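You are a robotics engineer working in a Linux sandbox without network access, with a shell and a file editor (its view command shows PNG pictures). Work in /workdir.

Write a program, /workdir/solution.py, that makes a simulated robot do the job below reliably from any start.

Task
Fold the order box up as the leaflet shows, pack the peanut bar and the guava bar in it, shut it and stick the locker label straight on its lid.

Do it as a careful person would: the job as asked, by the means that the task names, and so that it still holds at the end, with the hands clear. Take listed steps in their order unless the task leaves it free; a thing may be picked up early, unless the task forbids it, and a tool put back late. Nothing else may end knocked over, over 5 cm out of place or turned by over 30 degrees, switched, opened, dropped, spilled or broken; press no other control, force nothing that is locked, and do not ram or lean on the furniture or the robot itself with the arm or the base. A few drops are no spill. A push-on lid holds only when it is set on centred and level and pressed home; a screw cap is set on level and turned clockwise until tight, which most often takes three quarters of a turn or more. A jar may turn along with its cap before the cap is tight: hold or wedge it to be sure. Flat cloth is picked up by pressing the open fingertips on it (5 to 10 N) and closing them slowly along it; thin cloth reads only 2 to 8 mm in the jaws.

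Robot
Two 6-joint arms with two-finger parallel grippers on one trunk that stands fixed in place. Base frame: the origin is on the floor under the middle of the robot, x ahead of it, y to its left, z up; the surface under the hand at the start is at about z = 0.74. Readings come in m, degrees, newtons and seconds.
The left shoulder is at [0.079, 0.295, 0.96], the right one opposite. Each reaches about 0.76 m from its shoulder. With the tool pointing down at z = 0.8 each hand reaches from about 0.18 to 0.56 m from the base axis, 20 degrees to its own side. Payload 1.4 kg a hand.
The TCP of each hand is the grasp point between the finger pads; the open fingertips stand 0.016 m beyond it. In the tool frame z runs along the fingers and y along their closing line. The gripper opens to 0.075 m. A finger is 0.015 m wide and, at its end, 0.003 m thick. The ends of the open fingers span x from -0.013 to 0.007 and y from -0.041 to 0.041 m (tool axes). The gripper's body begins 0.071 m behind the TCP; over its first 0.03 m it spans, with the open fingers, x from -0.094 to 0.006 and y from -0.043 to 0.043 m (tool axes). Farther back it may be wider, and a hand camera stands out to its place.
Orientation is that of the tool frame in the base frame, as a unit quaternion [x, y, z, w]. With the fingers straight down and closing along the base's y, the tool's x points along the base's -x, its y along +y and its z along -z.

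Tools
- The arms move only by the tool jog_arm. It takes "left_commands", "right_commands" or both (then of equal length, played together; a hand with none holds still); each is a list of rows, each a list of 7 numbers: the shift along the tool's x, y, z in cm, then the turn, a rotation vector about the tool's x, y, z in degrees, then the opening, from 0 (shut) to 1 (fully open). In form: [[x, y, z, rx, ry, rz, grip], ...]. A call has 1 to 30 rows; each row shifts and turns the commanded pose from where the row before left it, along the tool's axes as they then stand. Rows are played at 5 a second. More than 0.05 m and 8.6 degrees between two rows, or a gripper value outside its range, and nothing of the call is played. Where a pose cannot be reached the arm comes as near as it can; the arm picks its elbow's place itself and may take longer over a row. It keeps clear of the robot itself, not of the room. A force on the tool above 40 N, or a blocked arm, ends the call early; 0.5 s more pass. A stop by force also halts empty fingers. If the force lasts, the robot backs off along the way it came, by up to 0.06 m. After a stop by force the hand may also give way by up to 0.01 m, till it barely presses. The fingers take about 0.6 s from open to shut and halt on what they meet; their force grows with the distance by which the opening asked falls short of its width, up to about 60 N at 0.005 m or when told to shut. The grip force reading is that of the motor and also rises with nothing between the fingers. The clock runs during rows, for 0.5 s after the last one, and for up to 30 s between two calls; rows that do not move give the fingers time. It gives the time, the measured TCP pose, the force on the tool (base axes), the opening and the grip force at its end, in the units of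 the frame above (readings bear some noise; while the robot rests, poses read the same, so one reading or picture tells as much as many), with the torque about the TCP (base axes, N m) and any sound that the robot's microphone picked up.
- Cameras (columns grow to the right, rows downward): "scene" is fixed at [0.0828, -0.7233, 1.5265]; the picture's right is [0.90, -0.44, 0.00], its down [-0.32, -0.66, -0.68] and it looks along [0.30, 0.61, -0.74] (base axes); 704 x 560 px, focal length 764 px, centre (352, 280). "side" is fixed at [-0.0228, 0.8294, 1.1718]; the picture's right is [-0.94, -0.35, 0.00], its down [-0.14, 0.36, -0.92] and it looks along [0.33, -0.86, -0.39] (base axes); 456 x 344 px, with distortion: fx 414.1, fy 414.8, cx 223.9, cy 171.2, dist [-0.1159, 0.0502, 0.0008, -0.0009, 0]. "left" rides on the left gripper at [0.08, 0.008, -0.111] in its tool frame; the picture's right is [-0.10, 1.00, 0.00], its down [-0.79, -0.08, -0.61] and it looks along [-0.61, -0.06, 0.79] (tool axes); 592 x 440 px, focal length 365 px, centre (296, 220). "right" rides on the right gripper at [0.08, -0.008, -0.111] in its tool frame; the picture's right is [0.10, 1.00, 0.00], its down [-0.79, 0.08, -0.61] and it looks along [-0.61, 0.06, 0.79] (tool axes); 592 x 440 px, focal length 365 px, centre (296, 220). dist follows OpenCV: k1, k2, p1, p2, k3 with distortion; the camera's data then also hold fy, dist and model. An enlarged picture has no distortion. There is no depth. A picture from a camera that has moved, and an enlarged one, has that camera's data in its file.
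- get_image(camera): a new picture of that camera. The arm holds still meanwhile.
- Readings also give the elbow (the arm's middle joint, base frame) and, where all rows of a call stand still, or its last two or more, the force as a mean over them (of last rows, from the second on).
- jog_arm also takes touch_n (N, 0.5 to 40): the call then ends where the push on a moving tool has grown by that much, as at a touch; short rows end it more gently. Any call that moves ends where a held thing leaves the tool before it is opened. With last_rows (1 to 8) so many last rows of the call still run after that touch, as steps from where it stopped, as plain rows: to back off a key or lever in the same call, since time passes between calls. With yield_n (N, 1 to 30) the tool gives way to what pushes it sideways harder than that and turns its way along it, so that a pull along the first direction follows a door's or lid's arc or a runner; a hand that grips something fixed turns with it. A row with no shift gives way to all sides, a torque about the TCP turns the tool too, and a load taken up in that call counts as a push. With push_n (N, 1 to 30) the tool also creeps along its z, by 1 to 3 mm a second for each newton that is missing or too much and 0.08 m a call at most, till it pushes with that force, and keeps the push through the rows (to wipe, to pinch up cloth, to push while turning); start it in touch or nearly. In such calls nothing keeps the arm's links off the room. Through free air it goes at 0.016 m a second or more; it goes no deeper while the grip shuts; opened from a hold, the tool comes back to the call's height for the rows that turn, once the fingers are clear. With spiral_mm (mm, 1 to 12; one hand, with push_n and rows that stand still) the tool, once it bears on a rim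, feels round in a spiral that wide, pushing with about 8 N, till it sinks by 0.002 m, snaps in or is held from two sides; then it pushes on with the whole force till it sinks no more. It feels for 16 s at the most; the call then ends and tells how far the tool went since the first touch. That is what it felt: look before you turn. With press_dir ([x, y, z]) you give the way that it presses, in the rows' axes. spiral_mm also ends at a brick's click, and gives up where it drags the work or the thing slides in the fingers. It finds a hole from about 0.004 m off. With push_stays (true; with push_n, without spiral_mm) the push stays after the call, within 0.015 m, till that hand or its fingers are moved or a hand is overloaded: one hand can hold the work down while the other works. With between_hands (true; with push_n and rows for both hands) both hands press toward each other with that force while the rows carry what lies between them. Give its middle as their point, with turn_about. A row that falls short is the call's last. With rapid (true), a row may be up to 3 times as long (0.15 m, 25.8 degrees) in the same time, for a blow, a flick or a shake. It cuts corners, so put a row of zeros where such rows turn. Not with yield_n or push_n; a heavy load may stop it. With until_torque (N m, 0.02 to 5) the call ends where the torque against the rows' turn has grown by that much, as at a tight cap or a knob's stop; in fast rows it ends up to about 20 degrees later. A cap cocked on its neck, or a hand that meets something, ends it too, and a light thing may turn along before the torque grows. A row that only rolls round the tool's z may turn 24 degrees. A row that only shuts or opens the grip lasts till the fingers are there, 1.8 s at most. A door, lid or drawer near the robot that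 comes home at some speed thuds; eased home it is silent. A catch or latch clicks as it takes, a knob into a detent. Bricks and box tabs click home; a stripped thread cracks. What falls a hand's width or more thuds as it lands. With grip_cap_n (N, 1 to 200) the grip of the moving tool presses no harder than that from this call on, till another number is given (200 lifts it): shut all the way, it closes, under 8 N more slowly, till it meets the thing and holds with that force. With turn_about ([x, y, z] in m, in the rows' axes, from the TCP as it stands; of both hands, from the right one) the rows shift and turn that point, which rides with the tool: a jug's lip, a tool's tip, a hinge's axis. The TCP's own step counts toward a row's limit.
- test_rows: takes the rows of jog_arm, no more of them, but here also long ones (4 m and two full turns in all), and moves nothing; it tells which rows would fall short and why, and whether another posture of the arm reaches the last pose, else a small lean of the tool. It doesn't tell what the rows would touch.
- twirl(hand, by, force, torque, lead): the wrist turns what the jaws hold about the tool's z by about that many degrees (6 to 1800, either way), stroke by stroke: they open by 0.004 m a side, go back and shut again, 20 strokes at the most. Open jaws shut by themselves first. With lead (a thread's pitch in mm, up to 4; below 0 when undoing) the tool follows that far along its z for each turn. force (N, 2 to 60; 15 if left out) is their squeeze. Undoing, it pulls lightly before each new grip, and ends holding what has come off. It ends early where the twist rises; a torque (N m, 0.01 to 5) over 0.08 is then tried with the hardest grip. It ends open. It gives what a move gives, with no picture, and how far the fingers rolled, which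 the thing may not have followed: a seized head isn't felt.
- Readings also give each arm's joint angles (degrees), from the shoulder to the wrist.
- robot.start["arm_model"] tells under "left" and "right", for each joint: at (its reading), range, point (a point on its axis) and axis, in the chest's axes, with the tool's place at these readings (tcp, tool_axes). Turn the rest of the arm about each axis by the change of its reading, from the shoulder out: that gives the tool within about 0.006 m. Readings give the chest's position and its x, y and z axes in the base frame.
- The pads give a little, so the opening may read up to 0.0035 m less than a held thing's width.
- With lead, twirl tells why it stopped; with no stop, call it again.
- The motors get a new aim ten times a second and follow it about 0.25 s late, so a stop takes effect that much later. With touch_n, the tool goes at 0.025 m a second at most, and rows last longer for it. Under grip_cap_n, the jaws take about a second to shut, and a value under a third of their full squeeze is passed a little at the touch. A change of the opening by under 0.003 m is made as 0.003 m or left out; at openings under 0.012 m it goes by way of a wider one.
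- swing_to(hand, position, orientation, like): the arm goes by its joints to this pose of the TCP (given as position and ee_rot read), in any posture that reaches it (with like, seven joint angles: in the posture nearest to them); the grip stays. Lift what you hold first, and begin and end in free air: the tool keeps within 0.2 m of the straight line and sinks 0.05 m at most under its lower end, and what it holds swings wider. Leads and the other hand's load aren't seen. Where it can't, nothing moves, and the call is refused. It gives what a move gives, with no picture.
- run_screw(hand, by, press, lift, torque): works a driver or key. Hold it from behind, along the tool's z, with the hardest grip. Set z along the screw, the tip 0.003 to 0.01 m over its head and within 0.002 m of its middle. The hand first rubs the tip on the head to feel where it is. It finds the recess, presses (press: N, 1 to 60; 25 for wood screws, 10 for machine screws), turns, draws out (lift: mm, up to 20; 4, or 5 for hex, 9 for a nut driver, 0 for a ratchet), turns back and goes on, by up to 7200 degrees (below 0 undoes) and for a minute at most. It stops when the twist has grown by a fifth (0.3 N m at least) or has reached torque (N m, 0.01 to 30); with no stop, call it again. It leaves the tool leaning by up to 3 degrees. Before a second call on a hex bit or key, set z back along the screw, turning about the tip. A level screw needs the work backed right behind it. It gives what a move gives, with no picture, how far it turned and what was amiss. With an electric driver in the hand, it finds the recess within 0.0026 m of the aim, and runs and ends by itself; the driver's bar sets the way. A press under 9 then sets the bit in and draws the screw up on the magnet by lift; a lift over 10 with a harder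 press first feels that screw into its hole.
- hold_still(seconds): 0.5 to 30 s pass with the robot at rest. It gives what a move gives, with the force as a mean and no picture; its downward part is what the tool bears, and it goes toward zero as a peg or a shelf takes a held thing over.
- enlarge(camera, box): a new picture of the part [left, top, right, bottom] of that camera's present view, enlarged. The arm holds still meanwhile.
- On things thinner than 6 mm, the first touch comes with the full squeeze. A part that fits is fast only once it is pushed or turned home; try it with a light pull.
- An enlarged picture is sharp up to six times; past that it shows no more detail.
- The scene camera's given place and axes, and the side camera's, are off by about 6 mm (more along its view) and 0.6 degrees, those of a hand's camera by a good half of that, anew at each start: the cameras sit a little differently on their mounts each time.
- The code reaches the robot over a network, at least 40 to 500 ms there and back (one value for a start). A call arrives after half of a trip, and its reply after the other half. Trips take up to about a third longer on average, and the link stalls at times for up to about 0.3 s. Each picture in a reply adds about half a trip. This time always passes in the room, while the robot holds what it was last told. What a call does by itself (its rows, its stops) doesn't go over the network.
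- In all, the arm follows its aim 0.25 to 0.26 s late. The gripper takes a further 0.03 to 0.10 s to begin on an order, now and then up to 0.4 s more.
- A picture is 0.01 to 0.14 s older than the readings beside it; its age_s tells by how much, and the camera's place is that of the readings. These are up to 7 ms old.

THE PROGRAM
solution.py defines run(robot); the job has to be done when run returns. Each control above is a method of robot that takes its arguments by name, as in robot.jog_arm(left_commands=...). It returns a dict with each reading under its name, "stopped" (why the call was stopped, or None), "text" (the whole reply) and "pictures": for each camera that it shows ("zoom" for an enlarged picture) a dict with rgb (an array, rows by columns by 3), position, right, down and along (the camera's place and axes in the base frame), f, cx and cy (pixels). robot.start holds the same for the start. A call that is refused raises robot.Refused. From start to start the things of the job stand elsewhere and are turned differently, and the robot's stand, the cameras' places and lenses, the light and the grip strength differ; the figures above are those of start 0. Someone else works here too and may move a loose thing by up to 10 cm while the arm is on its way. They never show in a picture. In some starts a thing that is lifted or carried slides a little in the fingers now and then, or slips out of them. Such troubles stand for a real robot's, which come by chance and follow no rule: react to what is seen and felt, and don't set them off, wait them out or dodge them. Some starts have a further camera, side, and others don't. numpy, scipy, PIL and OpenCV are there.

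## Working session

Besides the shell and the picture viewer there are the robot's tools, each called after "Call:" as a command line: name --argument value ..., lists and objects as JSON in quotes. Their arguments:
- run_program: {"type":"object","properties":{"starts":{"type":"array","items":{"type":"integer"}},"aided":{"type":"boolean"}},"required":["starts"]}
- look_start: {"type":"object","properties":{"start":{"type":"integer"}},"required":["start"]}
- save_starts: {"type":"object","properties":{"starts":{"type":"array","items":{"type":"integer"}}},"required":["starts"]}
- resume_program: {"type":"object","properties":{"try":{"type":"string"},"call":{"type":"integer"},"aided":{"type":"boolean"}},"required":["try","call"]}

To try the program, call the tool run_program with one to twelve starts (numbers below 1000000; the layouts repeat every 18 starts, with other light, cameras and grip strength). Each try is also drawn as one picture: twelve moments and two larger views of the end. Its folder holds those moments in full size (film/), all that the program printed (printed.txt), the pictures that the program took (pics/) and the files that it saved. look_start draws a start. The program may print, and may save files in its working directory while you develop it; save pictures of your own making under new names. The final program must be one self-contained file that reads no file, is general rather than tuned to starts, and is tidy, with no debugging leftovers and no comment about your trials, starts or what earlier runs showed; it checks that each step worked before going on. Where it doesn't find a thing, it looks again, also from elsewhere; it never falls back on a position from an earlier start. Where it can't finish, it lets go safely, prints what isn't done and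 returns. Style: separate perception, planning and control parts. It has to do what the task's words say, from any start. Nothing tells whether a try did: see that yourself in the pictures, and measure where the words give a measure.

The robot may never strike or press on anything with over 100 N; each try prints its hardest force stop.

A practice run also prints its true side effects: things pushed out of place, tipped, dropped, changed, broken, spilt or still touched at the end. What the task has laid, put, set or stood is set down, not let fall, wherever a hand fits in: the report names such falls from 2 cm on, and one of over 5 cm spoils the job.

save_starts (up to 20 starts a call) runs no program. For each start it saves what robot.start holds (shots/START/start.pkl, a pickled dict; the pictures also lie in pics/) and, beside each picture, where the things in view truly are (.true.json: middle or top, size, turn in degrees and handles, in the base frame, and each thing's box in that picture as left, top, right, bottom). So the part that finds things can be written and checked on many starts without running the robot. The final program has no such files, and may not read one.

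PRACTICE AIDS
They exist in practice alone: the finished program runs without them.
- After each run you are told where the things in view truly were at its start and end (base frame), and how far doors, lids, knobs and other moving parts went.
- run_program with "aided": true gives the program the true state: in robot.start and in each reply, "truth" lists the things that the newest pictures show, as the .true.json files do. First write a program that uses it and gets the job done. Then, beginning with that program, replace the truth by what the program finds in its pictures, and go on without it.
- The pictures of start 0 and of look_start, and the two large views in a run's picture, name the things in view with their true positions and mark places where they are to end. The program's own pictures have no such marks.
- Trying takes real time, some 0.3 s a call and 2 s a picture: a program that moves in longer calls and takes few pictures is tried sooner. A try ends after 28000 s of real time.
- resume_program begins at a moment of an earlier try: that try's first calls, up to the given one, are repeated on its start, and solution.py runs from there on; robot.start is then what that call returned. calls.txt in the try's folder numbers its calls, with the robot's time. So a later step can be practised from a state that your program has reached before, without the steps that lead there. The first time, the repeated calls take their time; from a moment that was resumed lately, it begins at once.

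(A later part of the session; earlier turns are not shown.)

```bash
cd /workdir && cat src/h_job.py
```

```text
# ==============================================================================================
# THE JOB
# ==============================================================================================

ON_BACK_WALL = partial(press_holds, spots=[(100, v, 1.5) for v in (-75, -40, 40, 75)])
ON_BOTTOM = partial(press_holds, spots=[(25, v, 1.5, 90) for v in (-100, -50, 50, 100)])
ON_SIDE_PANELS = partial(press_holds, spots=[(10, v, 1.5, 0) for v in (-200, -185, 185, 200)], force=22.0)
ON_SIDES = partial(press_holds, spots=[(10, -190, 1.5, 0), (10, 190, 1.5, 0), *((0, v, 1.5, 90) for v in (-100, -60, 60, 100))])
ON_RIM = partial(press_holds, spots=[(-21, v, 59.6, 0) for v in (-89, 89)], force=14.0, aside=0.035, above=0.018)

FRONT = ["front", "left front ear", "right front ear"]
BITTEN = FRONT + ["bottom"]
WALLS = {"front": (front_wall_folds, FRONT), "back": (back_wall_folds, ["tuck", "lid", "back"])}
EARS = ["left back ear", "left front ear", "right back ear", "right front ear"]
LABEL_BALLS = chain_of_balls((-25, 0, 15, 18), (25, 0, 15, 18), 3)
ACROSS = dict(zip(BARS, (-32, 32)))  # mm from the tray's middle to where each bar is laid
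BAR_GRIPS = {BARS[0]: (8.0, BAR[1] + np.array([6, -5]) * MM),  # the firmer bar is held by a set force,
             BARS[1]: (FULL_GRIP, BAR[1] + np.array([4, 1, -2]) * MM)}  # the softer one at a set width, reached in the smallest steps
TRAY = dict.fromkeys(["front", "back", *side_panels("left"), *side_panels("right")], 90.0)
SHUT = {"lid": 91.0, "tuck": 90.0}
HOOKED = 48  # the angle of the tuck flap from which on a finger gets a purchase on its outside
TUCKED = 63  # the angle of the lid from which on its tuck flap stays inside the front wall
TRIES = 4
WORTH_MOVING = 1.3  # the saving in a move's cost for which the box is set elsewhere first


def expect(condition, otherwise):
    if not condition:
        raise Failure(otherwise)


class Job:
    def __init__(self, robot):
        self.world = World()
        self.hands = Hands(Body(robot), self.world)
        self.eyes, self.planner = Eyes(self.hands), self.hands.planner
        self.surveyed = self.labelled = False
        self.label_taken = None  # by which hand, and the pose of its strip there

    def stages(self):
        """What is to be done, how it is done, and how to tell that it is. With each setback, a fold may lack a little more."""
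        def bent(name, least, most=180, leeway=1):
            return lambda: least - leeway * len(self.planner.setbacks) <= self.world.angles[name] <= most

        return [("finding the things", self.find_things, lambda: self.surveyed),
                ("breaking the creases", self.break_creases, bent("front", 18)),
                ("front wall", partial(self.raise_wall, "front"), bent("front", 85, 100)),
                ("back wall", partial(self.raise_wall, "back"), bent("back", 85, 100)),
                *((ear, partial(self.fold_ear, ear), bent(ear, least, leeway=3)) for least in (70, 82) for ear in EARS),
                *((side + " side wall", partial(self.roll_side, side), partial(self.is_latched, side)) for side in SIDES),
                *(("packing the " + bar, partial(self.pack, bar), partial(self.is_packed, bar)) for bar in BARS),
                ("tuck flap", self.fold_tuck, bent("tuck", 60, leeway=4)),
                *((side + " wing", partial(self.fold_wing, side), bent(side + " wing", 86)) for side in SIDES),
                ("shutting the lid", self.shut_lid, bent("lid", 79)),
                ("laying the label", self.lay_label, self.is_label_laid),
                ("pressing the label on", self.press_label, lambda: self.labelled)]

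    def is_latched(self, side):
        return side + " inner" in self.world.fast

    def is_packed(self, name):
        return name not in self.world.bars

    def is_label_laid(self):
        return self.label_taken and not self.hands.carrying and self.eyes.label_on(lid_middle(self.world)) is not None

    def attempt(self, act, is_done):
        """Works at a stage until it is done; after a try that fails, the hands are freed and the box is seen afresh."""
        self.planner.setbacks = []
        for tries_left in reversed(range(TRIES)):
            try:
                if tries_left < TRIES - 1:
                    self.planner.setbacks.append(self.hands.last_way)
                    self.hands.free()
                    if self.surveyed:
                        self.eyes.look(reach=15)
                if not is_done():
                    act()
                return expect(is_done(), "it didn't hold")
            except Failure:
                if not tries_left:
                    raise

    def prepare(self, ways, touched, holds=None):
        """Chooses among the ways to make a move on the box and those to hold it meanwhile, takes the hold
        and brings the other hand to its start. Gives the move for the box as it is seen from there."""
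        world, hands = self.world, self.hands

        def approached(move):
            hands.approach(move)
            self.eyes.look([*self.eyes.fixed, move.side])
            return apart(world.box, planned) < 0.01 and replace(move, steps=moved(move.steps, world.box @ inv(planned)))

        for _ in range(TRIES):
            planned = world.box
            if holds:
                move, hold = self.planner.best_with_hold(ways(world), touched, hands.with_present(holds(world)))
            else:
                move, hold = self.planner.best(ways(world), touched), None
            if not hands.has_hold(hold):
                hands.let_go()
                hold = hold and approached(hold)
                if hold:
                    hands.take_hold(hold)
                if (holds and not hold) or "bottom" in world.worked:
                    continue
            move = approached(move)
            if move:
                return move
            hands.let_go()
        raise Failure("the box doesn't stay where it is")

    def make(self, ways, touched, holds=None):
        move = self.prepare(ways, touched, holds)
        self.hands.lead(move.side, move.steps)
        self.stand_back()

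    def stand_back(self, reach=8):
        """Takes both hands away, so that all cameras see the box, and looks at it."""
        self.hands.let_go()
        self.hands.park(*sorted(SIDES, key=lambda side: side != self.hands.last_way[0]))
        self.eyes.look(reach=reach)

    def take_box_to(self, goal):
        """Takes the box to the goal by its front wall or else by its flat side panels, unless it is about there."""
        world, (distance, angle), ways = self.world, gap(self.world.box, goal), partial(box_returns, goal=goal)
        if distance < 0.01 and angle < 4:
            return
        if self.planner.least_cost(ways(world), FRONT) < 4 + 3 * len(self.planner.setbacks):
            return self.make(ways, FRONT)
        course = blank_course(world, goal)
        if all(world.angles[side + " outer"] < 3 and self.planner.least_cost(slides(world, course, side), ()) < 4 for side in SIDES):
            self.slide_blank(course)
            self.stand_back(20)

    def set_box_for(self, ways, touched, holds=None, worth=WORTH_MOVING):
        """Takes the box to where a move is made with more ease, if there is such a place."""
        cost = partial(cost_at, self.planner, moves=ways(self.world), touched=touched)
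        least, goal = cost(self.world.box, holds=holds) - worth, self.world.box
        places = [(cost(box), box) for box in box_places(self.world) if least > 0]
        for unheld, box in sorted(places, key=lambda entry: entry[0]):
            if unheld < least:
                least, goal = min((least, goal), (cost(box, holds=holds), box), key=lambda entry: entry[0])
        self.take_box_to(goal)

    def work(self, ways, touched, holds=None, worth=WORTH_MOVING):
        self.set_box_for(ways, touched, holds, worth)
        self.make(ways, touched, holds)

    def find_things(self):
        self.hands.park(*SIDES)
        self.eyes.find_blank()
        self.eyes.survey()
        self.eyes.measure_arms()
        self.eyes.survey()
        self.surveyed = True

    def first_place_cost(self, box):
        world = copy(self.world)
        world.box, world.bars = box, {}
        planner, ways = Planner(world, self.hands.arms), first_folds(world, work_place(world))
        planner.setbacks = self.planner.setbacks
        if planner.least_cost(ways, BITTEN) >= TOO_CRAMPED:
            return np.inf
        return planner.least_cost(ways, BITTEN, ON_BACK_WALL(world)) + first_place_costs(world, [box])[0]

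    def place_blank(self):
        """Moves the bars out of the way and slides the flat blank to where its first fold can be made."""
        world = self.world
        places = ((self.first_place_cost(box), box) for box in first_places(world))
        places = list(islice((entry for entry in places if entry[0] < np.inf), 12))
        expect(places, "there is no room for the first fold")
        least, goal = min(places, key=lambda entry: entry[0])
        for strokes in range(14):
            course = blank_course(world, goal)
            is_placed = self.first_place_cost(world.box) < least + 1.5 + 0.3 * strokes
            points = needed_room(world, [world.box] if is_placed else course)
            in_the_way = [name for name in BARS if bar_room(world.bars[name], points) < 0.008]
            awkward = [name for name in BARS if strokes < 3 and not self.can_pack(name, world.bars[name])]
            if not (self.shift_bar(in_the_way + awkward, points) or self.shift_bar(in_the_way, points, anywhere=True)):
                if is_placed:
                    return
                self.slide_blank(course[:4])
            self.eyes.look(reach=20)
        raise Failure("the flat box doesn't slide into place")

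    def slide_blank(self, course):
        world, hands = self.world, self.hands
        left = self.planner.best(slides(world, course, "left"), ())
        right = self.planner.best_beside(slides(world, course, "right"), (), left)
        for move in (left, right):
            hands.travel(move.side, move.steps[0].tip, 0.0)
        if self.eyes.look(list(self.eyes.fixed)) < 0.008:
            hands.body.follow(left=left.steps, right=right.steps)
            world.box = course[-1]

    def break_creases(self):
        world, hands = self.world, self.hands
        self.place_blank()
        ways = partial(first_folds, goal=work_place(world), press=8.5 + 1.2 * len(self.planner.setbacks))
        move = self.prepare(ways, BITTEN, ON_BACK_WALL)
        bite, fold, carry = sections(move)
        hands.lead(move.side, bite)
        self.eyes.look()
        expect(world.angles["bottom"] > 2, "the finger slipped off the front edge")
        hands.lead(move.side, fold)
        hands.let_go()
        hands.make_way(move)
        self.eyes.look()
        expect(world.angles["bottom"] > 20, "the front wall isn't in the fingers")
        hands.lead(move.side, carry)
        self.stand_back(15)

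    def raise_wall(self, name):
        """Bends a wall so far over that it springs back to upright."""
        world, hands, (ways, touched) = self.world, self.hands, WALLS[name]
        ways, holds = partial(ways, goal=EARS_LANDED), ON_BOTTOM if name == "front" else ON_SIDE_PANELS
        self.set_box_for(ways, touched, holds)
        move = self.prepare(ways, touched, holds)
        (bending, release), arm, planned, force = sections(move), hands.arms[move.side], world.box, 8.0

        def press(force, lead=0.0):
            return wall_press(world, name, moved(bending, world.box @ inv(planned))[-1], force, lead)

        hands.lead(move.side, bending)
        lack = UPRIGHT / KEPT - EARS_LANDED
        while force < 27 and lack > 2 and apart(world.box, planned) < 0.01:
            hands.lead(move.side, [press(force, min(3.0, 0.6 * lack))])
            expect(arm.tip[2, 3] > arm.aim[2, 3] - 0.015, "the fingers slide off the wall")
            self.eyes.look()
            lack = min(UPRIGHT / KEPT - world.angles[name], lack - 1.2)  # the hands may hide that the wall has given
            world.angles[name] = UPRIGHT / KEPT - lack
            force += np.clip((lack - 2) / 2.2, 1.0, 2.8)
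        hands.lead(move.side, [replace(press(force / 2), dwell=SETTING)] + moved(release, world.box @ inv(planned)))
        self.stand_back()

    def fold_ear(self, name):
        self.work(partial(ear_folds, name=name, goal=158 if "back" in name else 150), [name], ON_SIDES)

    def straighten_walls(self, holds):
        for name, (ways, touched) in WALLS.items():
            for goal in (92, 96):
                if self.world.angles[name] < UPRIGHT - 2.5:
                    self.work(partial(ways, goal=goal), touched, holds, 3 * WORTH_MOVING)

    def latch(self, ways, panels, holds):
        """Gets a rolled side wall between the fingers in the best of these ways, and strokes it down until it clicks."""
        self.set_box_for(ways, panels, holds, 3 * WORTH_MOVING)
        move = self.prepare(ways, panels, holds)
        taking, low = sections(move)[0], move.steps[-2].tip
        self.hands.lead(move.side, taking)
        for squeeze in (6.5, 10.0, 8.0):
            if "click" not in self.hands.body.heard:
                self.hands.lead(move.side, stroke_down(low, squeeze))
                self.hands.body.relax(move.side)
        self.hands.lead(move.side, off_the_wall(low))
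        self.stand_back()
        expect(self.world.angles[panels[0]] >= 80, "the side wall sprang back")

    def roll_side(self, side):
        world, body, other, panels = self.world, self.hands.body, OTHER[side], side_panels(side)
        if self.is_latched(other):
            holds = partial(side_holds, side=other)
        else:
            holds = partial(press_holds, spots=[(u, SIGN[other] * 93, 1.5, 90) for u in (0, 12, 25)])
        if world.angles[panels[0]] < 8:
            self.work(partial(side_lifts, side=side), panels[:3], holds)
            expect(world.angles[panels[0]] >= 8, "the finger slipped off the side panel's edge")
        if world.angles[panels[0]] < 80:
            self.set_box_for(partial(side_rolls, side=side), panels, holds)
            if not self.is_latched(other):
                self.straighten_walls(holds)
            self.latch(partial(side_rolls, side=side), panels, holds)
        elif "click" not in body.heard:
            self.latch(partial(side_pinches, side=side), panels, holds)
        self.make(partial(top_presses, side=side), panels)
        expect("click" in body.heard, "the tabs didn't click into their slots")
        world.angles.update(dict.fromkeys(panels, 90.0))
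        world.fast, body.heard = world.fast | set(panels), ""

    def reach_for(self, name, place, ways, touched):
        """Brings a hand to the start of the best way to take a thing. Gives that move for the
        thing as it is seen from there, and the thing's pose."""
        for _ in range(TRIES):
            planned, move = place, self.planner.best(ways(place), touched)
            self.hands.approach(move)
            place = self.eyes.locate(name, planned, [move.side])
            if apart(place, planned, 0.04) < 0.012:
                taking, rest = sections(move)
                return replace(move, steps=moved(taking, place @ inv(planned)) + rest), place
        raise Failure("the %s doesn't stay where it is" % name)

    def carry_bar(self, name, ways, into_box=False):
        """Takes a bar to where the best of the ways leads, and tells the pose that it should then have."""
        world, hands = self.world, self.hands
        move, world.bars[name] = self.reach_for(name, world.bars[name], ways, [name])
        (taking, laying), side, arm = sections(move), move.side, hands.arms[move.side]
        hands.lead(side, taking[:-1])
        hands.body.close_gently(side, *BAR_GRIPS[name])
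        hands.lead(side, taking[-1:])
        expect(arm.grip > 0.5 and arm.opening < BAR[1] + 0.006, "the %s isn't in the fingers" % name)
        world.carried, planned, held = name, world.box, inv(taking[-2].tip) @ world.bars[name]
        load = np.column_stack([apply(held, BAR_BALLS[:, :3]), BAR_BALLS[:, 3]])
        try:
            hands.travel(side, laying[0].tip, load=load)
            if into_box:
                self.eyes.look()
                laying = moved(laying, world.box @ inv(planned))
        except Failure:
            hands.travel(side, taking[-1].tip, load=load)
            hands.lead(side, [Step(taking[-2].tip, pace=0.004)])
            raise
        finally:
            world.carried = None
        expect(arm.grip > 0.5, "the %s slipped out of the fingers" % name)
        hands.lead(side, laying)
        return next(step.tip for step in laying if step.squeeze) @ held

    def shift_bar(self, names, points, anywhere=False):
        """Lays one of these bars clear of the points, where it can be packed from or else anywhere. Tells whether one could be."""
        for name in names:
            rests = (rest for rest in bar_rests(self.world, name, points) if anywhere or self.can_pack(name, rest[1], 3.5))
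            ways = partial(bar_shifts, goals=list(islice(rests, 8)))
            if self.planner.least_cost(ways(self.world.bars[name]), [name]) < TOO_CRAMPED:
                laid = self.carry_bar(name, ways)
                self.hands.park(*SIDES)
                self.world.bars[name] = self.eyes.locate(name, laid)
                return True
        return False

    def can_pack(self, name, bar, limit=5.0):
        """Whether a hand can take a bar from this pose into the tray at its work place, when its turn comes."""
        world = copy(self.world)
        world.angles, world.bars = TRAY, {later: world.bars[later] for later in BARS[BARS.index(name) + 1:]}
        world.box = work_place(world)
        return Planner(world, self.hands.arms).least_cost(bar_packs(world, bar, ACROSS[name]), ()) < limit

    def pack(self, name):
        world = self.world
        self.take_box_to(work_place(world))
        world.bars.update({bar: self.eyes.locate(bar, place) for bar, place in world.bars.items()})
        footprint = around(world.corners(), 0.04) * [1, 1, 0] + TABLE * Z
        for _ in range(2):
            if not self.can_pack(name, world.bars[name]) and not self.shift_bar([name], footprint):
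                self.shift_bar(reversed(world.bars), footprint, anywhere=True)
        self.carry_bar(name, partial(bar_packs, world, across=ACROSS[name]), into_box=True)
        expect(self.eyes.is_in_box(name), "the %s isn't seen in the box" % name)
        del world.bars[name]

    def fold_tuck(self):
        self.work(partial(tuck_folds, goal=120), ["tuck"], ON_RIM if self.world.angles["lid"] > 8 else None)

    def fold_wing(self, side):
        self.work(partial(wing_folds, side=side, goal=161), [side + " wing"], partial(front_holds, side=OTHER[side]))

    def label_cost(self, yaw):
        """How hard it would be to get the label onto the shut box if that were turned so."""
        world = copy(self.world)
        world.box, world.angles = slid(work_place(world), (0, 0, yaw)), {**world.angles, **SHUT}
        return Planner(world, self.hands.arms).least_cost(label_takes(world, world.label), ["feeder", "lid"]) + (yaw / 40) ** 2

    def shut_lid(self):
        world, hands = self.world, self.hands
        if world.angles["lid"] > TUCKED:
            return self.make(lid_presses, ["tuck", "lid"])
        if world.angles["tuck"] < HOOKED:
            self.fold_tuck()
        self.take_box_to(slid(work_place(world), (0, 0, min((0, 15, 30, 45, -15, -30), key=self.label_cost))))
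        move = self.prepare(lid_shuts, ["tuck", "lid"], ON_RIM if world.angles["lid"] > 20 else None)
        expect(world.angles["tuck"] >= HOOKED, "the tuck flap has sprung back")
        (wedging, tucking, pressing), planned = sections(move), world.box

        def lead(steps):
            hands.lead(move.side, moved(steps, world.box @ inv(planned)))

        lead(wedging)
        if hands.holding:
            lead([replace(wedging[-1], push=-Z, tracked=False)])
            hands.let_go()
            hands.make_way(move)
        self.eyes.look(reach=15)
        expect(world.angles["tuck"] > 119 - 10 * len(self.planner.setbacks), "the tuck flap isn't bent far enough")
        for steps in (tucking, tucking[-1:], tucking[-1:]):
            if world.angles["lid"] < TUCKED + 3:
                lead(steps)
                self.eyes.look(reach=15)
        expect(world.angles["lid"] > TUCKED, "the lid doesn't come down")
        lead(pressing)
        self.stand_back(12)

    def take_label(self):
        move, self.world.label = self.reach_for("label", self.world.label, partial(label_takes, self.world), ["feeder", "lid"])
        taking = sections(move)[0]
        self.hands.lead(move.side, taking[:-2])
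        self.hands.body.pinch_firmly(move.side)
        self.hands.lead(move.side, taking[-2:])
        self.label_taken = move.side, inv(label_grip(*move.variant)) @ HANGING_STRIP

    def bring_label(self, side, held):
        """Takes the label, whose strip is expected to have this pose in the hand, over the lid. Gives the move that lays it."""
        world, hands = self.world, self.hands
        hands.carrying = side
        for _ in range(3):
            laying = label_laying(world, side, held)
            hands.make_way(laying)
            hands.travel(side, laying.steps[0].tip, 0.0, LABEL_BALLS)
            tip = hands.arms[side].tip
            seen = self.eyes.held_strip(tip @ held, laying)
            if seen is None and self.eyes.label_on(world.label) is not None:
                self.label_taken = hands.carrying = None
            expect(seen is not None, "the label isn't seen in the fingers")
            held, turn = inv(tip) @ seen, gap(seen, tip @ held)[1]
            if turn < 7:
                break
        self.eyes.look()
        hands.make_way(laying)
        return label_laying(world, side, held)

    def lay_label(self):
        world, hands = self.world, self.hands
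        world.angles, world.fast = {**world.angles, **SHUT}, set(NAMES)
        if not self.label_taken:
            self.take_label()
        laying = self.bring_label(*self.label_taken)
        hold = self.planner.best_beside(label_holds(world, OTHER[laying.side]), ["lid"], laying, 0.08)
        down, out = sections(laying)
        hands.lead(laying.side, down)
        hands.carrying = None
        hands.travel(hold.side, hold.steps[0].tip, 0.0)
        hands.take_hold(hold)
        hands.lead(laying.side, out)
        hands.make_way(hold)
        hands.let_go()
        hands.park(hold.side, laying.side)
        self.eyes.look()

    def press_label(self):
        self.make(label_presses, ["lid"])
        lid = lid_middle(self.world)
        label = self.eyes.label_on(lid)
        self.hands.park(*SIDES)
        expect(label is not None and apart(label, lid) < 0.015, "the label isn't seen straight on the lid")
        self.labelled = True

    def give_up(self):
        """Sets down what is carried and takes the hands off the work."""
        if self.hands.carrying:
            with suppress(Failure):
                self.hands.travel(self.hands.carrying, sections(label_laying(self.world, *self.label_taken))[0][-1].tip)
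        self.hands.carrying = None
        self.hands.free()


def run(robot):
    job = Job(robot)
    stages = job.stages()
    try:
        while stages:
            job.attempt(*stages[0][1:])
            stages.pop(0)
    except (Failure, robot.Refused) as failure:
        print("Stopped at '%s': %s. Not done: %s." % (stages[0][0], failure, ", ".join(stage[0] for stage in stages)))
        try:
            job.give_up()
        except (Failure, robot.Refused) as failure:
            print("The hands aren't clear: %s." % failure)
```

```bash
cd /workdir && cp solution_good5.py solution.py && cat src/g0_body.py
```

```text
# ==============================================================================================
# CONTROL: the soft arms, aimed so that the fingertips go where they should
# ==============================================================================================

BREAKAWAY = 0.15  # degrees of travel over which a joint's friction turns round


def trailing(side, q, slip):
    """The degrees by which each joint trails its command when it has last moved that way."""
    load = AS_BUILT[side].gravity_torque(q)
    band = [0.43, 0.27, 0.32, 0.85, 0.82, 0.68] + np.abs(load) * [0, 0.14, 0.14, 0.27, 0.49, 0]
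    return band * slip + [-0.09, 0.07, -0.28, 0.22, -0.03, -0.01] + load * [0, -0.03, -0.01, -0.09, -0.34, 0]


def read_pose(reply, side):
    """Where the motors say that the fingertips are."""
    return pose(Rotation.from_quat(reply[side + "_ee_rot"]).as_matrix(), reply[side + "_position"]) @ TCP_TO_TIP


class Arm:
    def __init__(self, side, reply):
        self.side, self.built = side, AS_BUILT[side]
        self.model = ArmModel(side, inv(read_pose(reply, side)) @ camera_pose(reply["pictures"][side]))
        self.slip = np.zeros(6)  # the way in which each joint has last moved
        self.vigour = 1.0  # the share of a planned push that it gives
        self.narrowest = 0.0  # the opening that counts as shut, on a soft thing
        self.read(reply)
        self.aimed_opening = min(self.opening, WIDEST)
        self.restart()

    def read(self, reply):
        q = joints_from_reading(self.side, reply[self.side + "_joint angles"])
        J = self.built.jacobian(q, TCP_TO_TIP[2, 3])
        finer = np.array(reply[self.side + "_position"]) - (self.built.forward(q) @ TIP_TO_TCP)[:3, 3]
        self.q = q + np.degrees(J.T @ np.linalg.solve(J @ J.T + 0.002 * np.eye(3), finer))
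        self.opening, self.grip = reply[self.side + "_opening"], reply[self.side + "_finger_force"]
        self.reading = read_pose(reply, self.side)

    def restart(self):
        self.command, self.slip, self.trim, self.push = self.reading, np.zeros(6), np.zeros(6), np.zeros(3)
        self.aim, self.aimed_q = self.tip, self.q.copy()

    @property
    def chain(self):
        return self.model.chain

    @property
    def true_joints(self):
        return self.q + self.model.error(self.q, self.slip)

    @property
    def tip(self):
        return self.chain.forward(self.true_joints)

    def command_for(self, tip, push):
        """The pose to ask for so that, past friction and give, the tips get there with that force."""
        q = self.chain.inverse(tip)
        q = q - self.model.error(q, np.zeros(6))
        self.slip = np.clip(self.slip + (q - self.aimed_q) / BREAKAWAY, -1, 1)
        self.aim, self.aimed_q, self.push = tip, q, push
        lead = trailing(self.side, q, self.slip) - self.model.play * self.slip + self.trim
        return self.built.forward(np.clip(q + lead + self.vigour * push @ self.built.give(q), JOINT_LOW - 3, JOINT_HIGH + 3))

    def make_up(self, share, most=4.0):
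        """Trims the command by a share of what the joints lack, up to so many newtons' worth."""
        miss = share * (self.aimed_q - self.q - self.model.play * self.slip)
        slip = np.clip(self.slip + miss / BREAKAWAY, -1, 1)
        trim, self.slip = self.trim + miss - (slip - self.slip) * BREAKAWAY, slip
        force = np.linalg.lstsq(self.built.give(self.q).T, trim, rcond=None)[0]
        self.trim = trim / max(1.0, np.linalg.norm(force) / most)


class Body:
    """Both arms and the cameras."""

    def __init__(self, robot):
        self.robot = robot
        self.arms = {side: Arm(side, robot.start) for side in SIDES}
        self.heard = ""

    def call(self, name, **arguments):
        reply = getattr(self.robot, name)(**arguments)
        if "left_position" in reply:
            for arm in self.arms.values():
                arm.read(reply)
            self.heard += reply["text"]
        return reply

    def follow(self, **steps):
        """Leads one hand, or both together, through their steps."""
        now = {side: Step(self.arms[side].aim, self.arms[side].aimed_opening, self.arms[side].push) for side in steps}
        course = []
        for goals in zip(*steps.values()):
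            goals = dict(zip(steps, goals))
            count = 1
            for side, goal in goals.items():
                distance, angle = gap(now[side].tip, goal.tip)
                change = np.linalg.norm((goal.push - now[side].push) * [1, 1, 0.25])
                count = max(count, *np.ceil([distance / goal.pace, angle / 7, change / 1.5,
                                             abs(goal.opening - now[side].opening) / 0.025]).astype(int))
            course += [{side: Step(blend(now[side].tip, goal.tip, s), (1 - s) * now[side].opening + s * goal.opening,
                                   (1 - s) * now[side].push + s * goal.push) for side, goal in goals.items()}
                       for s in np.arange(1, count + 1) / count]
            now = goals
        if any(np.isnan(self.arms[side].chain.inverse(np.array([goals[side].tip for goals in course]))).any() for side in steps):
            raise Failure("out of the arm's reach")
        while course:
            course = course[self._play(course):]

    def _rows(self, goals):
        """The rows that take each hand on to its goal."""
        ends = {side: (self.arms[side].command, self.arms[side].command_for(goal.tip, goal.push))
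                for side, goal in goals.items()}
        count = max(int(max(distance / 0.048, angle / 8.3)) + 1 for distance, angle in (gap(*e) for e in ends.values()))
        rows = [{} for _ in range(count)]
        for side, (start, end) in ends.items():
            arm = self.arms[side]
            arm.aimed_opening = float(np.clip(goals[side].opening, arm.narrowest, WIDEST))
            for i, row in enumerate(rows):
                command = blend(start, end, (i + 1) / count)
                change, arm.command = TCP_TO_TIP @ inv(arm.command) @ command @ TIP_TO_TCP, command
                row[side] = [*(100 * change[:3, 3]).tolist(), *np.degrees(log_rot(change[:3, :3])).tolist(),
                             arm.aimed_opening / WIDEST]
        return rows

    def _play(self, course):
        """Plays as much of the course as one call takes and tells how many of its goals that was."""
        rows, reached = [], []
        while len(rows) < 26 and len(set(reached)) < len(course):
            more = self._rows(course[len(set(reached))])
            rows, reached = rows + more, reached + [len(set(reached)) + 1] * len(more)
        reply = self.call("jog_arm", **{side + "_commands": [row[side] for row in rows] for side in course[0]})
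        if not reply["stopped"] and "out of reach" not in reply["text"]:
            return reached[-1]
        for side in course[0]:
            if not self.regain(side) and "%s hand" % OTHER[side] not in reply["text"]:
                self.arms[side].restart()
        stop = re.search(r"row (\d+) \((left|right) hand\).*?(left the tool|force on the tool)", reply["stopped"] or "")
        if not stop or (stop[3] == "force on the tool" and not self._ease(stop[2], course)):
            raise Failure("a move " + reply["stopped"]) if reply["stopped"] else FellShort("a move fell short")
        return reached[min(int(stop[1]), len(rows)) - 1]

    def _ease(self, side, course):
        """Lets a hand press less hard if it only holds the work down; tells whether it does."""
        self.arms[side].vigour *= 0.75
        return len(course[0]) == 2 and self.arms[side].vigour > 0.5 and gap(course[0][side].tip, course[-1][side].tip)[0] < 1e-4

    def regain(self, side):
        """Makes the commanded pose known again, as is needed after a move that was cut short; tells whether that worked."""
        arm = self.arms[side]
        tcp, here = arm.reading @ TIP_TO_TCP, arm.reading
        try:
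            self.call("swing_to", hand=side, position=tcp[:3, 3].tolist(), like=joints_to_reading(side, arm.q),
                      orientation=Rotation.from_matrix(tcp[:3, :3]).as_quat().tolist())
        except self.robot.Refused:
            return False
        arm.restart()
        arm.command = here
        return True

    def check_arrival(self, side):
        """In free air, a hand that rests far from its aim has another commanded pose than is thought."""
        arm = self.arms[side]
        goal = Step(arm.aim, arm.aimed_opening)
        if gap(arm.tip, arm.aim)[0] > 0.006 and self.regain(side):
            self.follow(**{side: [goal] * 2})

    def squeeze(self, side, force, opening, rows=4):
        """Takes the fingers to this opening, with no more than this force from now on. What they hold is let go first."""
        if opening > self.arms[side].aimed_opening:
            self._move_fingers(side, opening, rows)
            rows = 1
        self._move_fingers(side, opening, rows, grip_cap_n=force)

    def _move_fingers(self, side, opening, rows, **options):
        arm, here = self.arms[side], self.arms[side].reading
        arm.aimed_opening, arm.narrowest = opening, 0.0
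        if self.call("jog_arm", **{side + "_commands": [[0.0] * 6 + [opening / WIDEST]] * rows}, **options)["stopped"]:
            arm.command = here

    def relax(self, side):
        """Aims the hand at where it is, so that it doesn't spring on when its fingers let go."""
        arm = self.arms[side]
        self.follow(**{side: [Step(arm.tip, arm.aimed_opening)]})

    def close_gently(self, side, force, openings):
        """Takes a light carton by way of these openings with no more than this force, and by narrower ones if it isn't felt."""
        arm = self.arms[side]
        for less in (0.0, 0.001, 0.003):
            self._move_fingers(side, openings[0] - less, 1, grip_cap_n=force)
            for opening in openings[1:]:
                self._move_fingers(side, opening - less, 2)
            if arm.grip > 0.7:
                break
        arm.narrowest = arm.aimed_opening

    def pinch_firmly(self, side):
        """Shuts the fingers anew on a thin sheet if they have halted on it before they press."""
        for _ in range(3):
            if self.arms[side].grip < 20:
                self._move_fingers(side, 0.003, 1)
                self._move_fingers(side, 0.0, 1)

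    def settle(self, side, tolerance=0.002, tries=2):
        """In free air, trims the command until the tips are at their aim."""
        arm = self.arms[side]
        for _ in range(tries):
            if np.linalg.norm((arm.tip - arm.aim)[:3, 3] * [1, 1, 0.4]) < tolerance:
                break
            goal = Step(arm.aim, arm.aimed_opening)
            arm.make_up(0.6)
            try:
                self.follow(**{side: [goal] * 2})
            except Failure:
                return self.follow(**{side: [goal] * 2})
        arm.trim = np.zeros(6)
```

```bash
cd /workdir && cat src/g2_eyes.py && grep -n "def bar_grips" -A62 src/f2_moves.py
```

```text
def around(points, margin):
    return (np.reshape(points, (-1, 1, 3)) + margin * np.vstack([np.eye(3), -np.eye(3)])).reshape(-1, 3)


# Heading, lean and height of the left hand in the shots from which its arm is measured
SHOTS = [(-20, (10, 5), 0.17), (-90, (0, 0), 0.08), (-90, (-20, 25), 0.04), (-50, (20, 0), 0.03), (0, (-25, 0), 0.05),
         (10, (0, 35), 0.04), (60, (15, 20), 0.08), (80, (-10, 10), 0.03)]
SEARCHED = [np.array([x, y, TABLE]) for y in (0.35, 0.52, 0.1, -0.15, -0.35) for x in (0.35, 0.52)]


class Eyes:
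    """Takes pictures and keeps what is known of the work place up to date."""

    def __init__(self, hands):
        self.hands, self.body, self.world = hands, hands.body, hands.world
        self.first = self.body.robot.start["pictures"]
        self.fixed = {camera: np.eye(4) for camera in ("scene", "side") if camera in self.first}  # how each is misplaced
        self.white = {}

    def place(self, camera):
        if camera in SIDES:
            return self.body.arms[camera].tip @ self.body.arms[camera].model.mount
        return self.fixed[camera] @ camera_pose(self.first[camera])

    def view(self, camera, points=None):
        """A new view, enlarged to what it shows of these points."""
        first, size = self.first[camera], np.array(self.first[camera]["rgb"].shape[1::-1])
        low, high = 0 * size, size
        if points is not None:
            seen = apply(inv(self.place(camera)), points)
            pixels = np.clip([first["cx"], first["cy"]] + first["f"] * seen[:, :2] / np.maximum(seen[:, 2:], 0.001), 0, size)
            if np.ptp(pixels, axis=0).min() > 15:
                low, high = pixels.min(axis=0), pixels.max(axis=0)
        picture = self.body.call("enlarge", camera=camera, box=[int(a) for a in (*low, *high)])["pictures"]["zoom"]
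        if camera not in self.white:
            self.white[camera] = table_colour(picture)
        robot = np.vstack([np.column_stack(arm_balls(arm.chain, arm.true_joints, arm.opening)) for arm in self.body.arms.values()])
        return View(picture, self.place(camera), self.white[camera], (1.2, 0.4) if camera in SIDES else (0.2, 0.02), robot)

    def find_blank(self):
        """Finds the flat blank, and from it how the fixed cameras sit."""
        world = self.world
        for cameras in (["scene"], list(self.first)):
            views = [self.view(camera, around(WORK_AREA, 0.15)) for camera in cameras]
            fit = Fit(views[:1], search_box(views, world.angles, np.arange(-180, 180, 6)), world.angles)
            count, share = fit.refine((25, 16, 12, 8, 5, 3), 30, {}).support()
            if count > 80 and share > 0.45:
                break
        else:
            raise Failure("the flat box isn't seen")
        world.box = fit.box
        for camera in list(self.fixed):
            fit = self._shot(self.view(camera, around(world.corners(), 0.03)), (7, 0.7))
            if fit:
                self.fixed[camera] = fit.views[0].place @ inv(camera_pose(self.first[camera]))
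            elif camera != "scene":
                del self.fixed[camera]

    def _shot(self, view, doubt):
        """The fit of a camera's place to the flat blank; None if too little of that is seen."""
        view.doubt = doubt
        aligned = copy(view)
        aligned.place = align_to_blank(view, self.world.box)
        fits = [Fit([start], self.world.box, self.world.angles).refine((30, 22, 16, 11, 7, 5, 3, 2, 1.5, 1.5), 0.001, {})
                for start in (view, aligned)]
        fit = max(fits, key=lambda fit: np.prod(fit.support()))
        count, share = fit.support()
        return fit if count > 45 and share > 0.6 else None

    def measure_arms(self):
        """Learns the arms' errors from shots of the flat blank that each hand takes."""
        hands, world, shots = self.hands, self.world, {}
        for side in SIDES * 3:
            if side not in shots:
                taken = [shot for way in SHOTS for shot in self._take_shot(side, *way)]
                hands.park(side)
                if self.look(list(self.fixed)) < 0.0015 and len(taken) >= 5:
                    shots[side] = taken
        if len(shots) < 2:
            raise Failure("the hands' cameras don't show the flat box")
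        shift = calibrate({side: arm.model for side, arm in hands.arms.items()}, shots, world.box)
        self.fixed = {camera: shift @ misplacement for camera, misplacement in self.fixed.items()}
        world.box = shift @ world.box
        for arm in hands.arms.values():
            arm.aim, arm.aimed_q = arm.tip, arm.q.copy()
        hands.park(*SIDES)

    def _take_shot(self, side, heading, lean, height):
        arm, mirror, moves = self.body.arms[side], SIGN[side], []
        for ahead, aside, less in product((-0.05, -0.02, 0.01, 0.04), (0.0, 0.04, 0.08, 0.12), (0, 10, 25)):
            R = hand(mirror * (heading - less * np.sign(heading)), (lean[0], mirror * lean[1]))
            tip = pose(R, (self.world.box @ BLANK_MIDDLE)[:3, 3] + [ahead, mirror * aside, height])
            moves.append(Move(side, [Step(tip, WIDEST)], 3 * ahead - 5 * aside + less / 30))
        try:
            self.hands.travel(side, self.hands.planner.best(moves, ()).steps[0].tip, WIDEST)
        except Failure:
            return []
        fit = self._shot(self.view(side), (12, 4))
        return [(arm.q.copy(), arm.slip.copy(), fit)] if fit else []

    def survey(self):
        """Finds all that lies and stands round the box."""
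        world = self.world
        views = [self.view(camera) for camera in ("scene", *SIDES)]
        world.table_edge = max(find_table_edge(view) for view in views)
        merit, foot = find_leaflet(views)
        if merit < 0.55:
            views += map(self.view, self._from_above([np.array([0.66, y, TABLE + 0.07]) for y in (0.15, -0.1)]))
            merit, foot = find_leaflet(views)
        world.leaflet = foot if merit > 0.35 else None
        world.label = self.locate("label", world.label)
        for name in BARS:
            world.bars[name] = self.locate(name, world.bars.get(name))
        self.hands.park(*SIDES)

    def _overviews(self, place, face=Z):
        """Ways for a free hand to look down on a place: the more squarely on its face the better, with some chance among them."""
        moves, sides = [], [side for side in SIDES if side != self.hands.carrying]
        for side, heading, lean in product(sides, range(-120, 121, 30), leans(0, 20, 35, 50)):
            tip = pose(hand(heading, lean), place) @ pose(p=(0.03, 0, -0.19))
            slope = 1 - face @ unit((tip @ self.body.arms[side].model.mount)[:3, 3] - place)
            moves.append(Move(side, [Step(tip, WIDEST)], 2 * slope + np.hypot(*lean) / 80 + self.hands.planner.random.random() / 2))
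        return moves

    def _from_above(self, places):
        """Takes a hand to look down on each place of a list, which may grow meanwhile, and names its camera."""
        for _ in range(14):
            if places:
                try:
                    move = self.hands.planner.best(self._overviews(places.pop(0)), (), limit=3.0)
                    self.hands.approach(move)
                except Failure:
                    continue
                yield move.side

    def spot(self, camera, name, near=None, height=None, glimpses=None):
        """The pose of a bar or the label as one camera shows it, or None. Where only a part of it shows, that is a glimpse."""
        height = height or LOOKS[name][2]
        found = None if near is None else fit_thing(self.view(camera, around(near[:3, 3], 0.08)), name, height)
        if found is None:
            for place, _ in patches(self.view(camera), name, height)[:1]:
                found = fit_thing(self.view(camera, around(place[:3, 3], 0.09)), name, height)
                if glimpses is not None:
                    glimpses.insert(0, place[:3, 3])
        if name in BARS and near is not None and found is not None and found[:3, 0] @ near[:3, 0] < 0:
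            found = slid(found, (0, 0, 180))
        return found

    def locate(self, name, near=None, first=()):
        places = ([] if near is None else [near[:3, 3]]) + SEARCHED[::-1 if name == "label" else 1]
        for camera in in_turn(first, self.fixed, self._from_above(places)):
            found = self.spot(camera, name, near, glimpses=places)
            if found is not None:
                return found
        raise Failure("the %s isn't seen" % name)

    def is_in_box(self, name):
        middle = self.world.box[:3, 3]
        for camera in in_turn(SIDES, self.fixed, self._from_above([middle])):
            for place, _ in patches(self.view(camera, around(middle, 0.12)), name, TABLE + CARD + BAR[2])[:1]:
                if (np.abs((inv(self.world.box) @ place)[:2, 3]) < (0.05, 0.078)).all():
                    return True
        return False

    def held_strip(self, guess, move):
        """The pose of the label's strip in the hand that is about to make this move, which the other hand
        comes to look at; None if it isn't there."""
        for _ in range(3):
            with suppress(Failure):
                overview = self.hands.planner.best_beside(self._overviews(guess[:3, 3], guess[:3, 2]), (), move, 0.06)
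                if overview.cost < 6:
                    self.hands.travel(overview.side, overview.steps[0].tip, WIDEST)
            strip = fit_strip([self.view(camera, around(guess[:3, 3], 0.07)) for camera in (*self.fixed, *SIDES)], guess)
            if strip is not None:
                return strip
        return None

    def label_on(self, place):
        """The pose of the label if it is seen to lie about there, else None."""
        for camera in in_turn(self.fixed, SIDES, self._from_above([place[:3, 3]] * 2)):
            label = self.spot(camera, "label", place, place[2, 3])
            if label is not None and gap(label, place)[0] < 0.04:
                return label
        return None

    def look(self, cameras=None, reach=8):
        """Measures the box and its creases, and tells how far it has moved."""
        world = self.world
        cameras, fast = cameras or [*self.fixed, *SIDES], NAMES if world.is_flat else world.fast
        views = [self.view(camera, around(world.corners(), 0.04)) for camera in cameras]
        fit = fit_box(views, world.box, world.angles, world.worked, fast, reach)
        if fit.support()[1] < 0.85 and 5 < world.angles["bottom"] + world.angles["back"] < 60:
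            rocked = {**world.angles, "bottom": world.angles["back"], "back": world.angles["bottom"]}
            fit = better(fit, fit_box(views, world.box, rocked, world.worked, fast, reach))
        if fit.support()[1] < 0.55:
            views = [self.view(camera, around(world.corners(), 0.12)) for camera in cameras]
            box = search_box(views, world.angles, yaw_of(world.box) + np.arange(-42, 43, 6))
            fit = better(fit, fit_box(views, box, world.angles, world.worked, fast, 20))
            if fit.support()[1] < 0.3:
                raise Failure("the box isn't seen")
        distance = apart(fit.box, world.box)
        world.box, world.angles, world.worked = fit.box, fit.angles, {}
        return distance
4:def bar_grips(bar, hand_leans):
5-    """Ways to take a bar by its long sides: the tip pose in the bar's frame, and the steps up to the lift."""
6-    for side, turn, lean in product(SIDES, (0, 180), hand_leans):
7-        held = standing(hand(0, lean), np.array([-0.005, 0, -0.009 if lean[1] else -0.004]), 0.06)
8-        grasp = bar @ pose(rot(Z, turn)) @ held
9-        yield side, lean, held, [Step(drawn_back(grasp, 0.075), WIDEST), Step(drawn_back(grasp, 0.025), WIDEST, exact=True),
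10-                                 Step(grasp, WIDEST, pace=0.005), Step(shifted(grasp, 0.015 * Z), check=True)]
11-
12-
13-def bar_packs(world, bar, across):
14-    """Ways to lay a bar from front to back in the tray, this many mm left of its middle. The hand
15-    leans toward the robot there, so that it clears the lid."""
16-    moves = []
17-    for side, lean, held, steps in bar_grips(bar, [(-30, 0), (-36, 0)]):
18-        def laid(back, height, opening=0.0, inward=0.0, **more):
19-            place = np.array([back, across - np.sign(across) * inward, height + 10]) * MM
20-            return Step(world.box @ pose(p=place) @ held, opening, **more)
21-
22-        steps = steps + [laid(-2, 80, inward=10), laid(-2, 66, inward=5, exact=True), laid(0, 8), laid(9, 4, pace=0.004),
23-                         laid(9, 0, push=-3 * Z, pace=0.003), laid(9, 0), laid(9, 0, 0.06, squeeze=FULL_GRIP),
24-                         laid(2, 25, 0.06), laid(-6, 80, 0.06, 10)]
25-        moves.append(Move(side, steps, (lean[0] / 60) ** 2, lean))
26-    return moves
27-
28-
29-def bar_shifts(bar, goals):
30-    """Ways to put a bar down elsewhere on the table; each goal comes with its cost."""
31-    moves = []
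32-    for side, lean, held, steps in bar_grips(bar, list(product((-45, -30, -15, 0, 15, 25), (0, -12, 12)))):
33-        for cost, goal in goals:
34-            laid = goal @ held
35-            ending = [Step(shifted(laid, 0.015 * Z)), Step(laid, push=-3 * Z, pace=0.004), Step(laid),
36-                      Step(laid, WIDEST, squeeze=FULL_GRIP), Step(shifted(laid, 0.05 * Z), WIDEST)]
37-            moves.append(Move(side, steps + ending, cost + (lean[0] / 40) ** 2 + (lean[1] / 8) ** 2, (lean, *goal[:2, 3])))
38-    return moves
39-
40-
41-# A wing's angle, and the left hand's heading and lean as it sweeps it there, under the tuck flap
42-WING_SWEEP = [(0, -70, 0, 60), (55, -70, -10, 62), (110, -72, -22, 68), (165, -78, -26, 77)]
43-
44-
45-def wing_folds(world, side, goal):
46-    name, mirror = side + " wing", SIGN[side]
47-    course, moves = there_and_back(world.angles[name], goal, 22), []
48-    states = [{name: angle, "lid": world.angles["lid"] + effort * np.interp(angle, [45, 120, 160], [12, 0, -4])} for angle, effort, _ in course]
49-    frames = [world.frames(**state)[name] for state in states]
50-    for turn, upright in product((0, -20, 20), (0, 9, 18)):
51-        steps = []
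52-        for (angle, effort, is_goal), state, frame in zip(course, states, frames):
53-            heading, ahead, out = looked_up(WING_SWEEP, angle)
54-            out -= np.interp(angle, [55, 120], [upright, 0])
55-            tip = pose(world.box[:3, :3] @ hand(mirror * (heading + turn), (ahead, mirror * out)), apply(frame, [0.155, mirror * 0.117, 0]))
56-            steps.append(Step(against(frame, name, tip, -frame[:3, 2])[0], 0.0, 2.8 * effort * frame[:3, 2], state,
57-                              dwell=is_goal * SETTING, tracked=effort == 1))
58-        first, last = (shifted(steps[i].tip, -0.015 * frames[i][:3, 2]) for i in (0, -1))
59-        clear = 0.04 * mirror * world.box[:3, 1] + 0.02 * Z
60-        steps = [Step(shifted(first, clear)), Step(first, exact=True)] + steps
61-        steps += [Step(tip, angles=steps[-1].angles) for tip in (last, shifted(last, clear))]
62-        moves.append(Move(side, steps, abs(turn) / 20 + upright / 5, (turn, upright)))
63-    return moves
64-
65-
66-def tuck_folds(world, goal):
```

```bash
cd /workdir && cat src/g1_hands.py && cat exp/e86.py && cat xs.py
```

```text
MIDDLE = np.array([0.38, 0.04, TABLE])  # of the work place


def lookout(side, bearing, distance=0.28):
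    """A tip pose beside the work place from which the hand's camera looks over it."""
    way = np.array([cos(bearing), SIGN[side] * sin(bearing), 0.0])
    return pose(hand(SIGN[side] * bearing + 180, 30 * way), MIDDLE + distance * way + 0.19 * Z)


def sections(move):
    """The steps of a move, parted after each one at which the outcome is checked."""
    ends = [0] + [i + 1 for i, step in enumerate(move.steps[:-1]) if step.check] + [None]
    return [move.steps[a:b] for a, b in zip(ends, ends[1:])]


class Hands:
    """Planned moves of the two hands."""

    def __init__(self, body, world):
        self.body, self.world, self.arms = body, world, body.arms
        self.planner = Planner(world, body.arms)
        self.holding, self.last_way = None, (None, None)
        self.carrying = None  # the hand whose fingers have to stay shut
        self.rests = {side: self._rests(side) for side in SIDES}

    def _rests(self, side):
        """The lookouts at which an arm may wait, each at the cost of what it hides from the scene camera."""
        eye, chain, moves = self.body.robot.start["pictures"]["scene"]["position"], self.arms[side].chain, []
        spots = MIDDLE + np.array(list(product((-0.07, 0.07), (-0.15, 0, 0.15), (0, 0.12))))
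        sight = spots[:, None] + unit(eye - spots)[:, None] * np.arange(0, 0.8, 0.02)[:, None]
        for bearing, distance in product(range(70, 125, 10), (0.28, 0.34, 0.5, 0.62)):
            tip = lookout(side, bearing, distance)
            room = ball_gaps((sight, 0.0), arm_balls(chain, np.nan_to_num(chain.inverse(tip)), WIDEST))
            moves.append(Move(side, [Step(tip, WIDEST)], 5 * np.mean(room < 0) + ((bearing - 95) / 50) ** 2 + distance + 2 * (distance > 0.4)))
        return moves

    def travel(self, side, goal, opening=None, load=None):
        """Takes a hand through free air to the goal; where the robot cuts the way short, another one is taken from there."""
        for _ in range(2):
            with suppress(FellShort):
                return self._travel(side, goal, opening, load)
        self._travel(side, goal, opening, load)

    def _travel(self, side, goal, opening, load):
        arm = self.arms[side]
        opening = arm.aimed_opening if opening is None else opening * (side != self.carrying)
        joints, _ = self.planner.way(side, goal, max(opening, arm.opening), load)
        tips = arm.chain.forward(joints)
        progress = np.r_[0, np.cumsum([max(d / 0.03, a / 6.5) for d, a in map(gap, tips[:-1], tips[1:])])]
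        count = int(progress[-1]) + 2
        marks = np.r_[np.arange(1, count - 1), count - 1.3, count - 1] / (count - 1) * progress[-1]
        joints = np.array([np.interp(marks, progress, column) for column in joints.T]).T
        openings = np.interp(marks, [0, progress[-1] * 0.8 + 1e-9], [arm.aimed_opening, opening])
        arm.trim, arm.vigour = np.zeros(6), 1.0
        self.body.follow(**{side: [Step(tip, o, pace=0.04) for tip, o in zip(arm.chain.forward(joints), openings)]})
        self.body.check_arrival(side)

    def is_at(self, move):
        return gap(self.arms[move.side].aim, move.steps[0].tip)[0] < 0.01

    def rest(self, move):
        if not self.is_at(move):
            self.travel(move.side, move.steps[0].tip, WIDEST)

    def park(self, *sides):
        for side in sides:
            self.rest(self.planner.best(self.rests[side], ()))

    def make_way(self, move):
        """Takes the other hand to a rest that is out of the way of this move."""
        self.rest(self.planner.best_beside(self.rests[OTHER[move.side]], (), move, 0.05))

    def approach(self, move):
        """Brings a hand to the start of its move; the other one makes way unless it holds the box."""
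        self.last_way = move.side, move.variant
        if not self.holding:
            self.make_way(move)
        self.travel(move.side, move.steps[0].tip, move.steps[0].opening)

    def with_present(self, holds):
        """The holds, and the one that is already taken if it is like one of them."""
        is_alike = self.holding and any((hold.side, hold.variant) == (self.holding.side, self.holding.variant) for hold in holds)
        return holds + [replace(self.holding, cost=-0.3)] if is_alike else holds

    def has_hold(self, hold):
        return bool(self.holding and hold) and self.holding.side == hold.side and self.holding.steps is hold.steps

    def take_hold(self, hold):
        self.lead(hold.side, hold.steps)
        self.holding = hold

    def let_go(self):
        if self.holding:
            (first, *_, last), side, self.holding = self.holding.steps, self.holding.side, None
            opening = [Step(last.tip, first.opening, squeeze=FULL_GRIP)] * (first.opening != last.opening)
            self.lead(side, [Step(last.tip, last.opening), *opening, first])

    def is_resting(self, side):
        return any(map(self.is_at, self.rests[side]))

    def withdraw(self, side):
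        """Takes a hand off whatever it bears on or pinches."""
        arm, other = self.arms[side], self.arms[OTHER[side]]
        if self.holding and self.holding.side == side:
            self.let_go()
        elif not self.is_resting(side):
            tip, opening = arm.tip, min(arm.opening + 0.015, WIDEST) * (side != self.carrying)
            steps = [Step(tip, arm.aimed_opening), Step(tip, opening, squeeze=FULL_GRIP)]
            moves = [Move(side, steps + [Step(shifted(drawn_back(tip, s * back), s * up * Z), opening) for s in (0.5, 1.0)], -back)
                     for back, up in ((0.06, 0.0), (0.05, 0.02), (0.025, 0.04), (0.0, 0.05), (0.02, 0.0), (0.0, 0.02))]
            move = self.planner.best_beside(moves, None, Move(other.side, [Step(other.tip, other.opening)]))
            if self.is_resting(other.side):
                self.make_way(move)
            self.lead(side, move.steps)

    def free(self):
        """Takes both hands off the work, the holding one last, and to their rests."""
        for side in sorted(SIDES, key=lambda side: bool(self.holding) and self.holding.side == side):
            with suppress(Failure):
                self.withdraw(side)
        self.park(*SIDES)

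    def lead(self, side, steps):
        arm, stretch = self.arms[side], []
        for step, following in zip(steps, steps[1:] + [None]):
            self.world.bend(step.angles)
            if step.box is not None:
                self.world.box = step.box
            if step.squeeze:
                self.body.squeeze(side, step.squeeze, step.opening)
                continue
            stretch.append(step)
            if step.exact or step.dwell or step.tracked or not following or following.squeeze:
                arm.trim = arm.trim * stretch[0].tracked
                for part in [stretch] + [[step, step]] * bool(step.tracked and step.dwell):
                    self.body.follow(**{side: part}, **self._bracing(side, part))
                    if step.tracked:
                        arm.make_up(0.7)
                stretch = []
            if step.exact:
                self.body.settle(side)
            if step.dwell:
                self.body.call("hold_still", seconds=step.dwell)

    def _bracing(self, side, steps):
        """Steps for the holding hand, which takes up a part of the other's sideways push."""
        if not self.holding or self.holding.side == side:
            return {}
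        held = self.holding.steps[-1]
        pushes = [step.push * [0.5, 0.5, 0] for step in steps]
        return {OTHER[side]: [replace(held, push=held.push - p / max(1, np.linalg.norm(p) / 6)) for p in pushes]}
METHODS={'A':((56,1),(53,2),(50,2)),'B':((58,1),(55,2),(49,2)),'C':((56,1),(53,2),(49,2))}
def main(job):
    job.attempt(*job.stages()[0][1:]); V.stage=0; w,h=job.world,job.hands; b=h.body; R=np.random.default_rng(V.key)
    def ways(bar):
        m=bar_shifts(bar,[(0,bar)]); return [replace(x,cost=x.cost+3*(x.variant[0]!=(-30,0))) for x in m]
    M=PLAN[int(os.getcwd().split('start')[-1])]
    for name in ('guava bar','peanut bar'):
        o=[]; dead=0
        try:
            for i in range(N):
                if i%10==0 or dead:
                    for _ in range(3):
                        move,w.bars[name]=job.reach_for(name,w.bars[name],ways,[name]); taking,laying=sections(move); side=move.side; a=h.arms[side]
                        if i: break
                        h.lead(side,taking[:2]); job.eyes.view(side); d=np.linalg.norm((truething(name)-w.bars[name])[:2,3])
                        if d<.012: break
                        log('X moved at 25 mm',name[0],'%.3f'%d); h.lead(side,taking[:1]); w.bars[name]=job.eyes.locate(name,w.bars[name])
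                off=pose(rot(Z,R.uniform(-1,1)),(0,R.uniform(-.002,.002),0))
                h.lead(side,[replace(s,tip=s.tip@off,exact=False) for s in taking[1:3]])
                if not i:
                    job.eyes.view(side); d=np.linalg.norm((truething(name)-w.bars[name])[:2,3])
                    if d>.012: log('X moved at 0 mm',name[0],'%.3f'%d); h.lead(side,taking[1::-1]); w.bars[name]=job.eyes.locate(name,w.bars[name]); dead=1; continue
                for k,(ask,rows,*cap) in enumerate(METHODS[M]):
                    c=a.command; t=V.t; b._move_fingers(side,ask*MM,rows,**({} if k else dict(grip_cap_n=cap[0] if cap else FULL_GRIP)))
                o.append('%.1f/%.1f%s(%.1f)'%(a.opening*1e3,a.grip,'!'*(c is not a.command),V.t-t))
                dead=dead+1 if a.grip<.5 else 0
                b._move_fingers(side,.075,1); h.lead(side,[replace(s,exact=False) for s in (taking[1::-1] if i%10==9 or dead else taking[1:2])])
                if dead>2: break
        except Failure as e: log('X skip',name,e); h.free()
        log('X',name[0],M,' '.join(o))
import sys,glob,re,numpy as np
for d in sorted(glob.glob(f'runs/{sys.argv[1]}_*')):
    for l in open(d+'/log.txt'):
        if 'EXC' in l: print(d[14:],l.strip()[:200])
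        if ' X ' not in l: continue
        f=l.split()[3:]
        if f[0] not in 'gp': print(d[14:],*f); continue
        o=f[2:]; v=np.array([[float(x) for x in re.findall(r'[\d.]+',e)[:2]] for e in o]).reshape(-1,2)
        if len(v): print(d[14:],f[1],f[0],'n',len(o),'stops',sum('!' in e for e in o),'weak',int((v[:,1]<.5).sum()),'med %.1f/%.1f'%tuple(np.median(v,axis=0)),o[0],*(['..']+o[-4:-1] if v[-1,1]<.5 else []))
```

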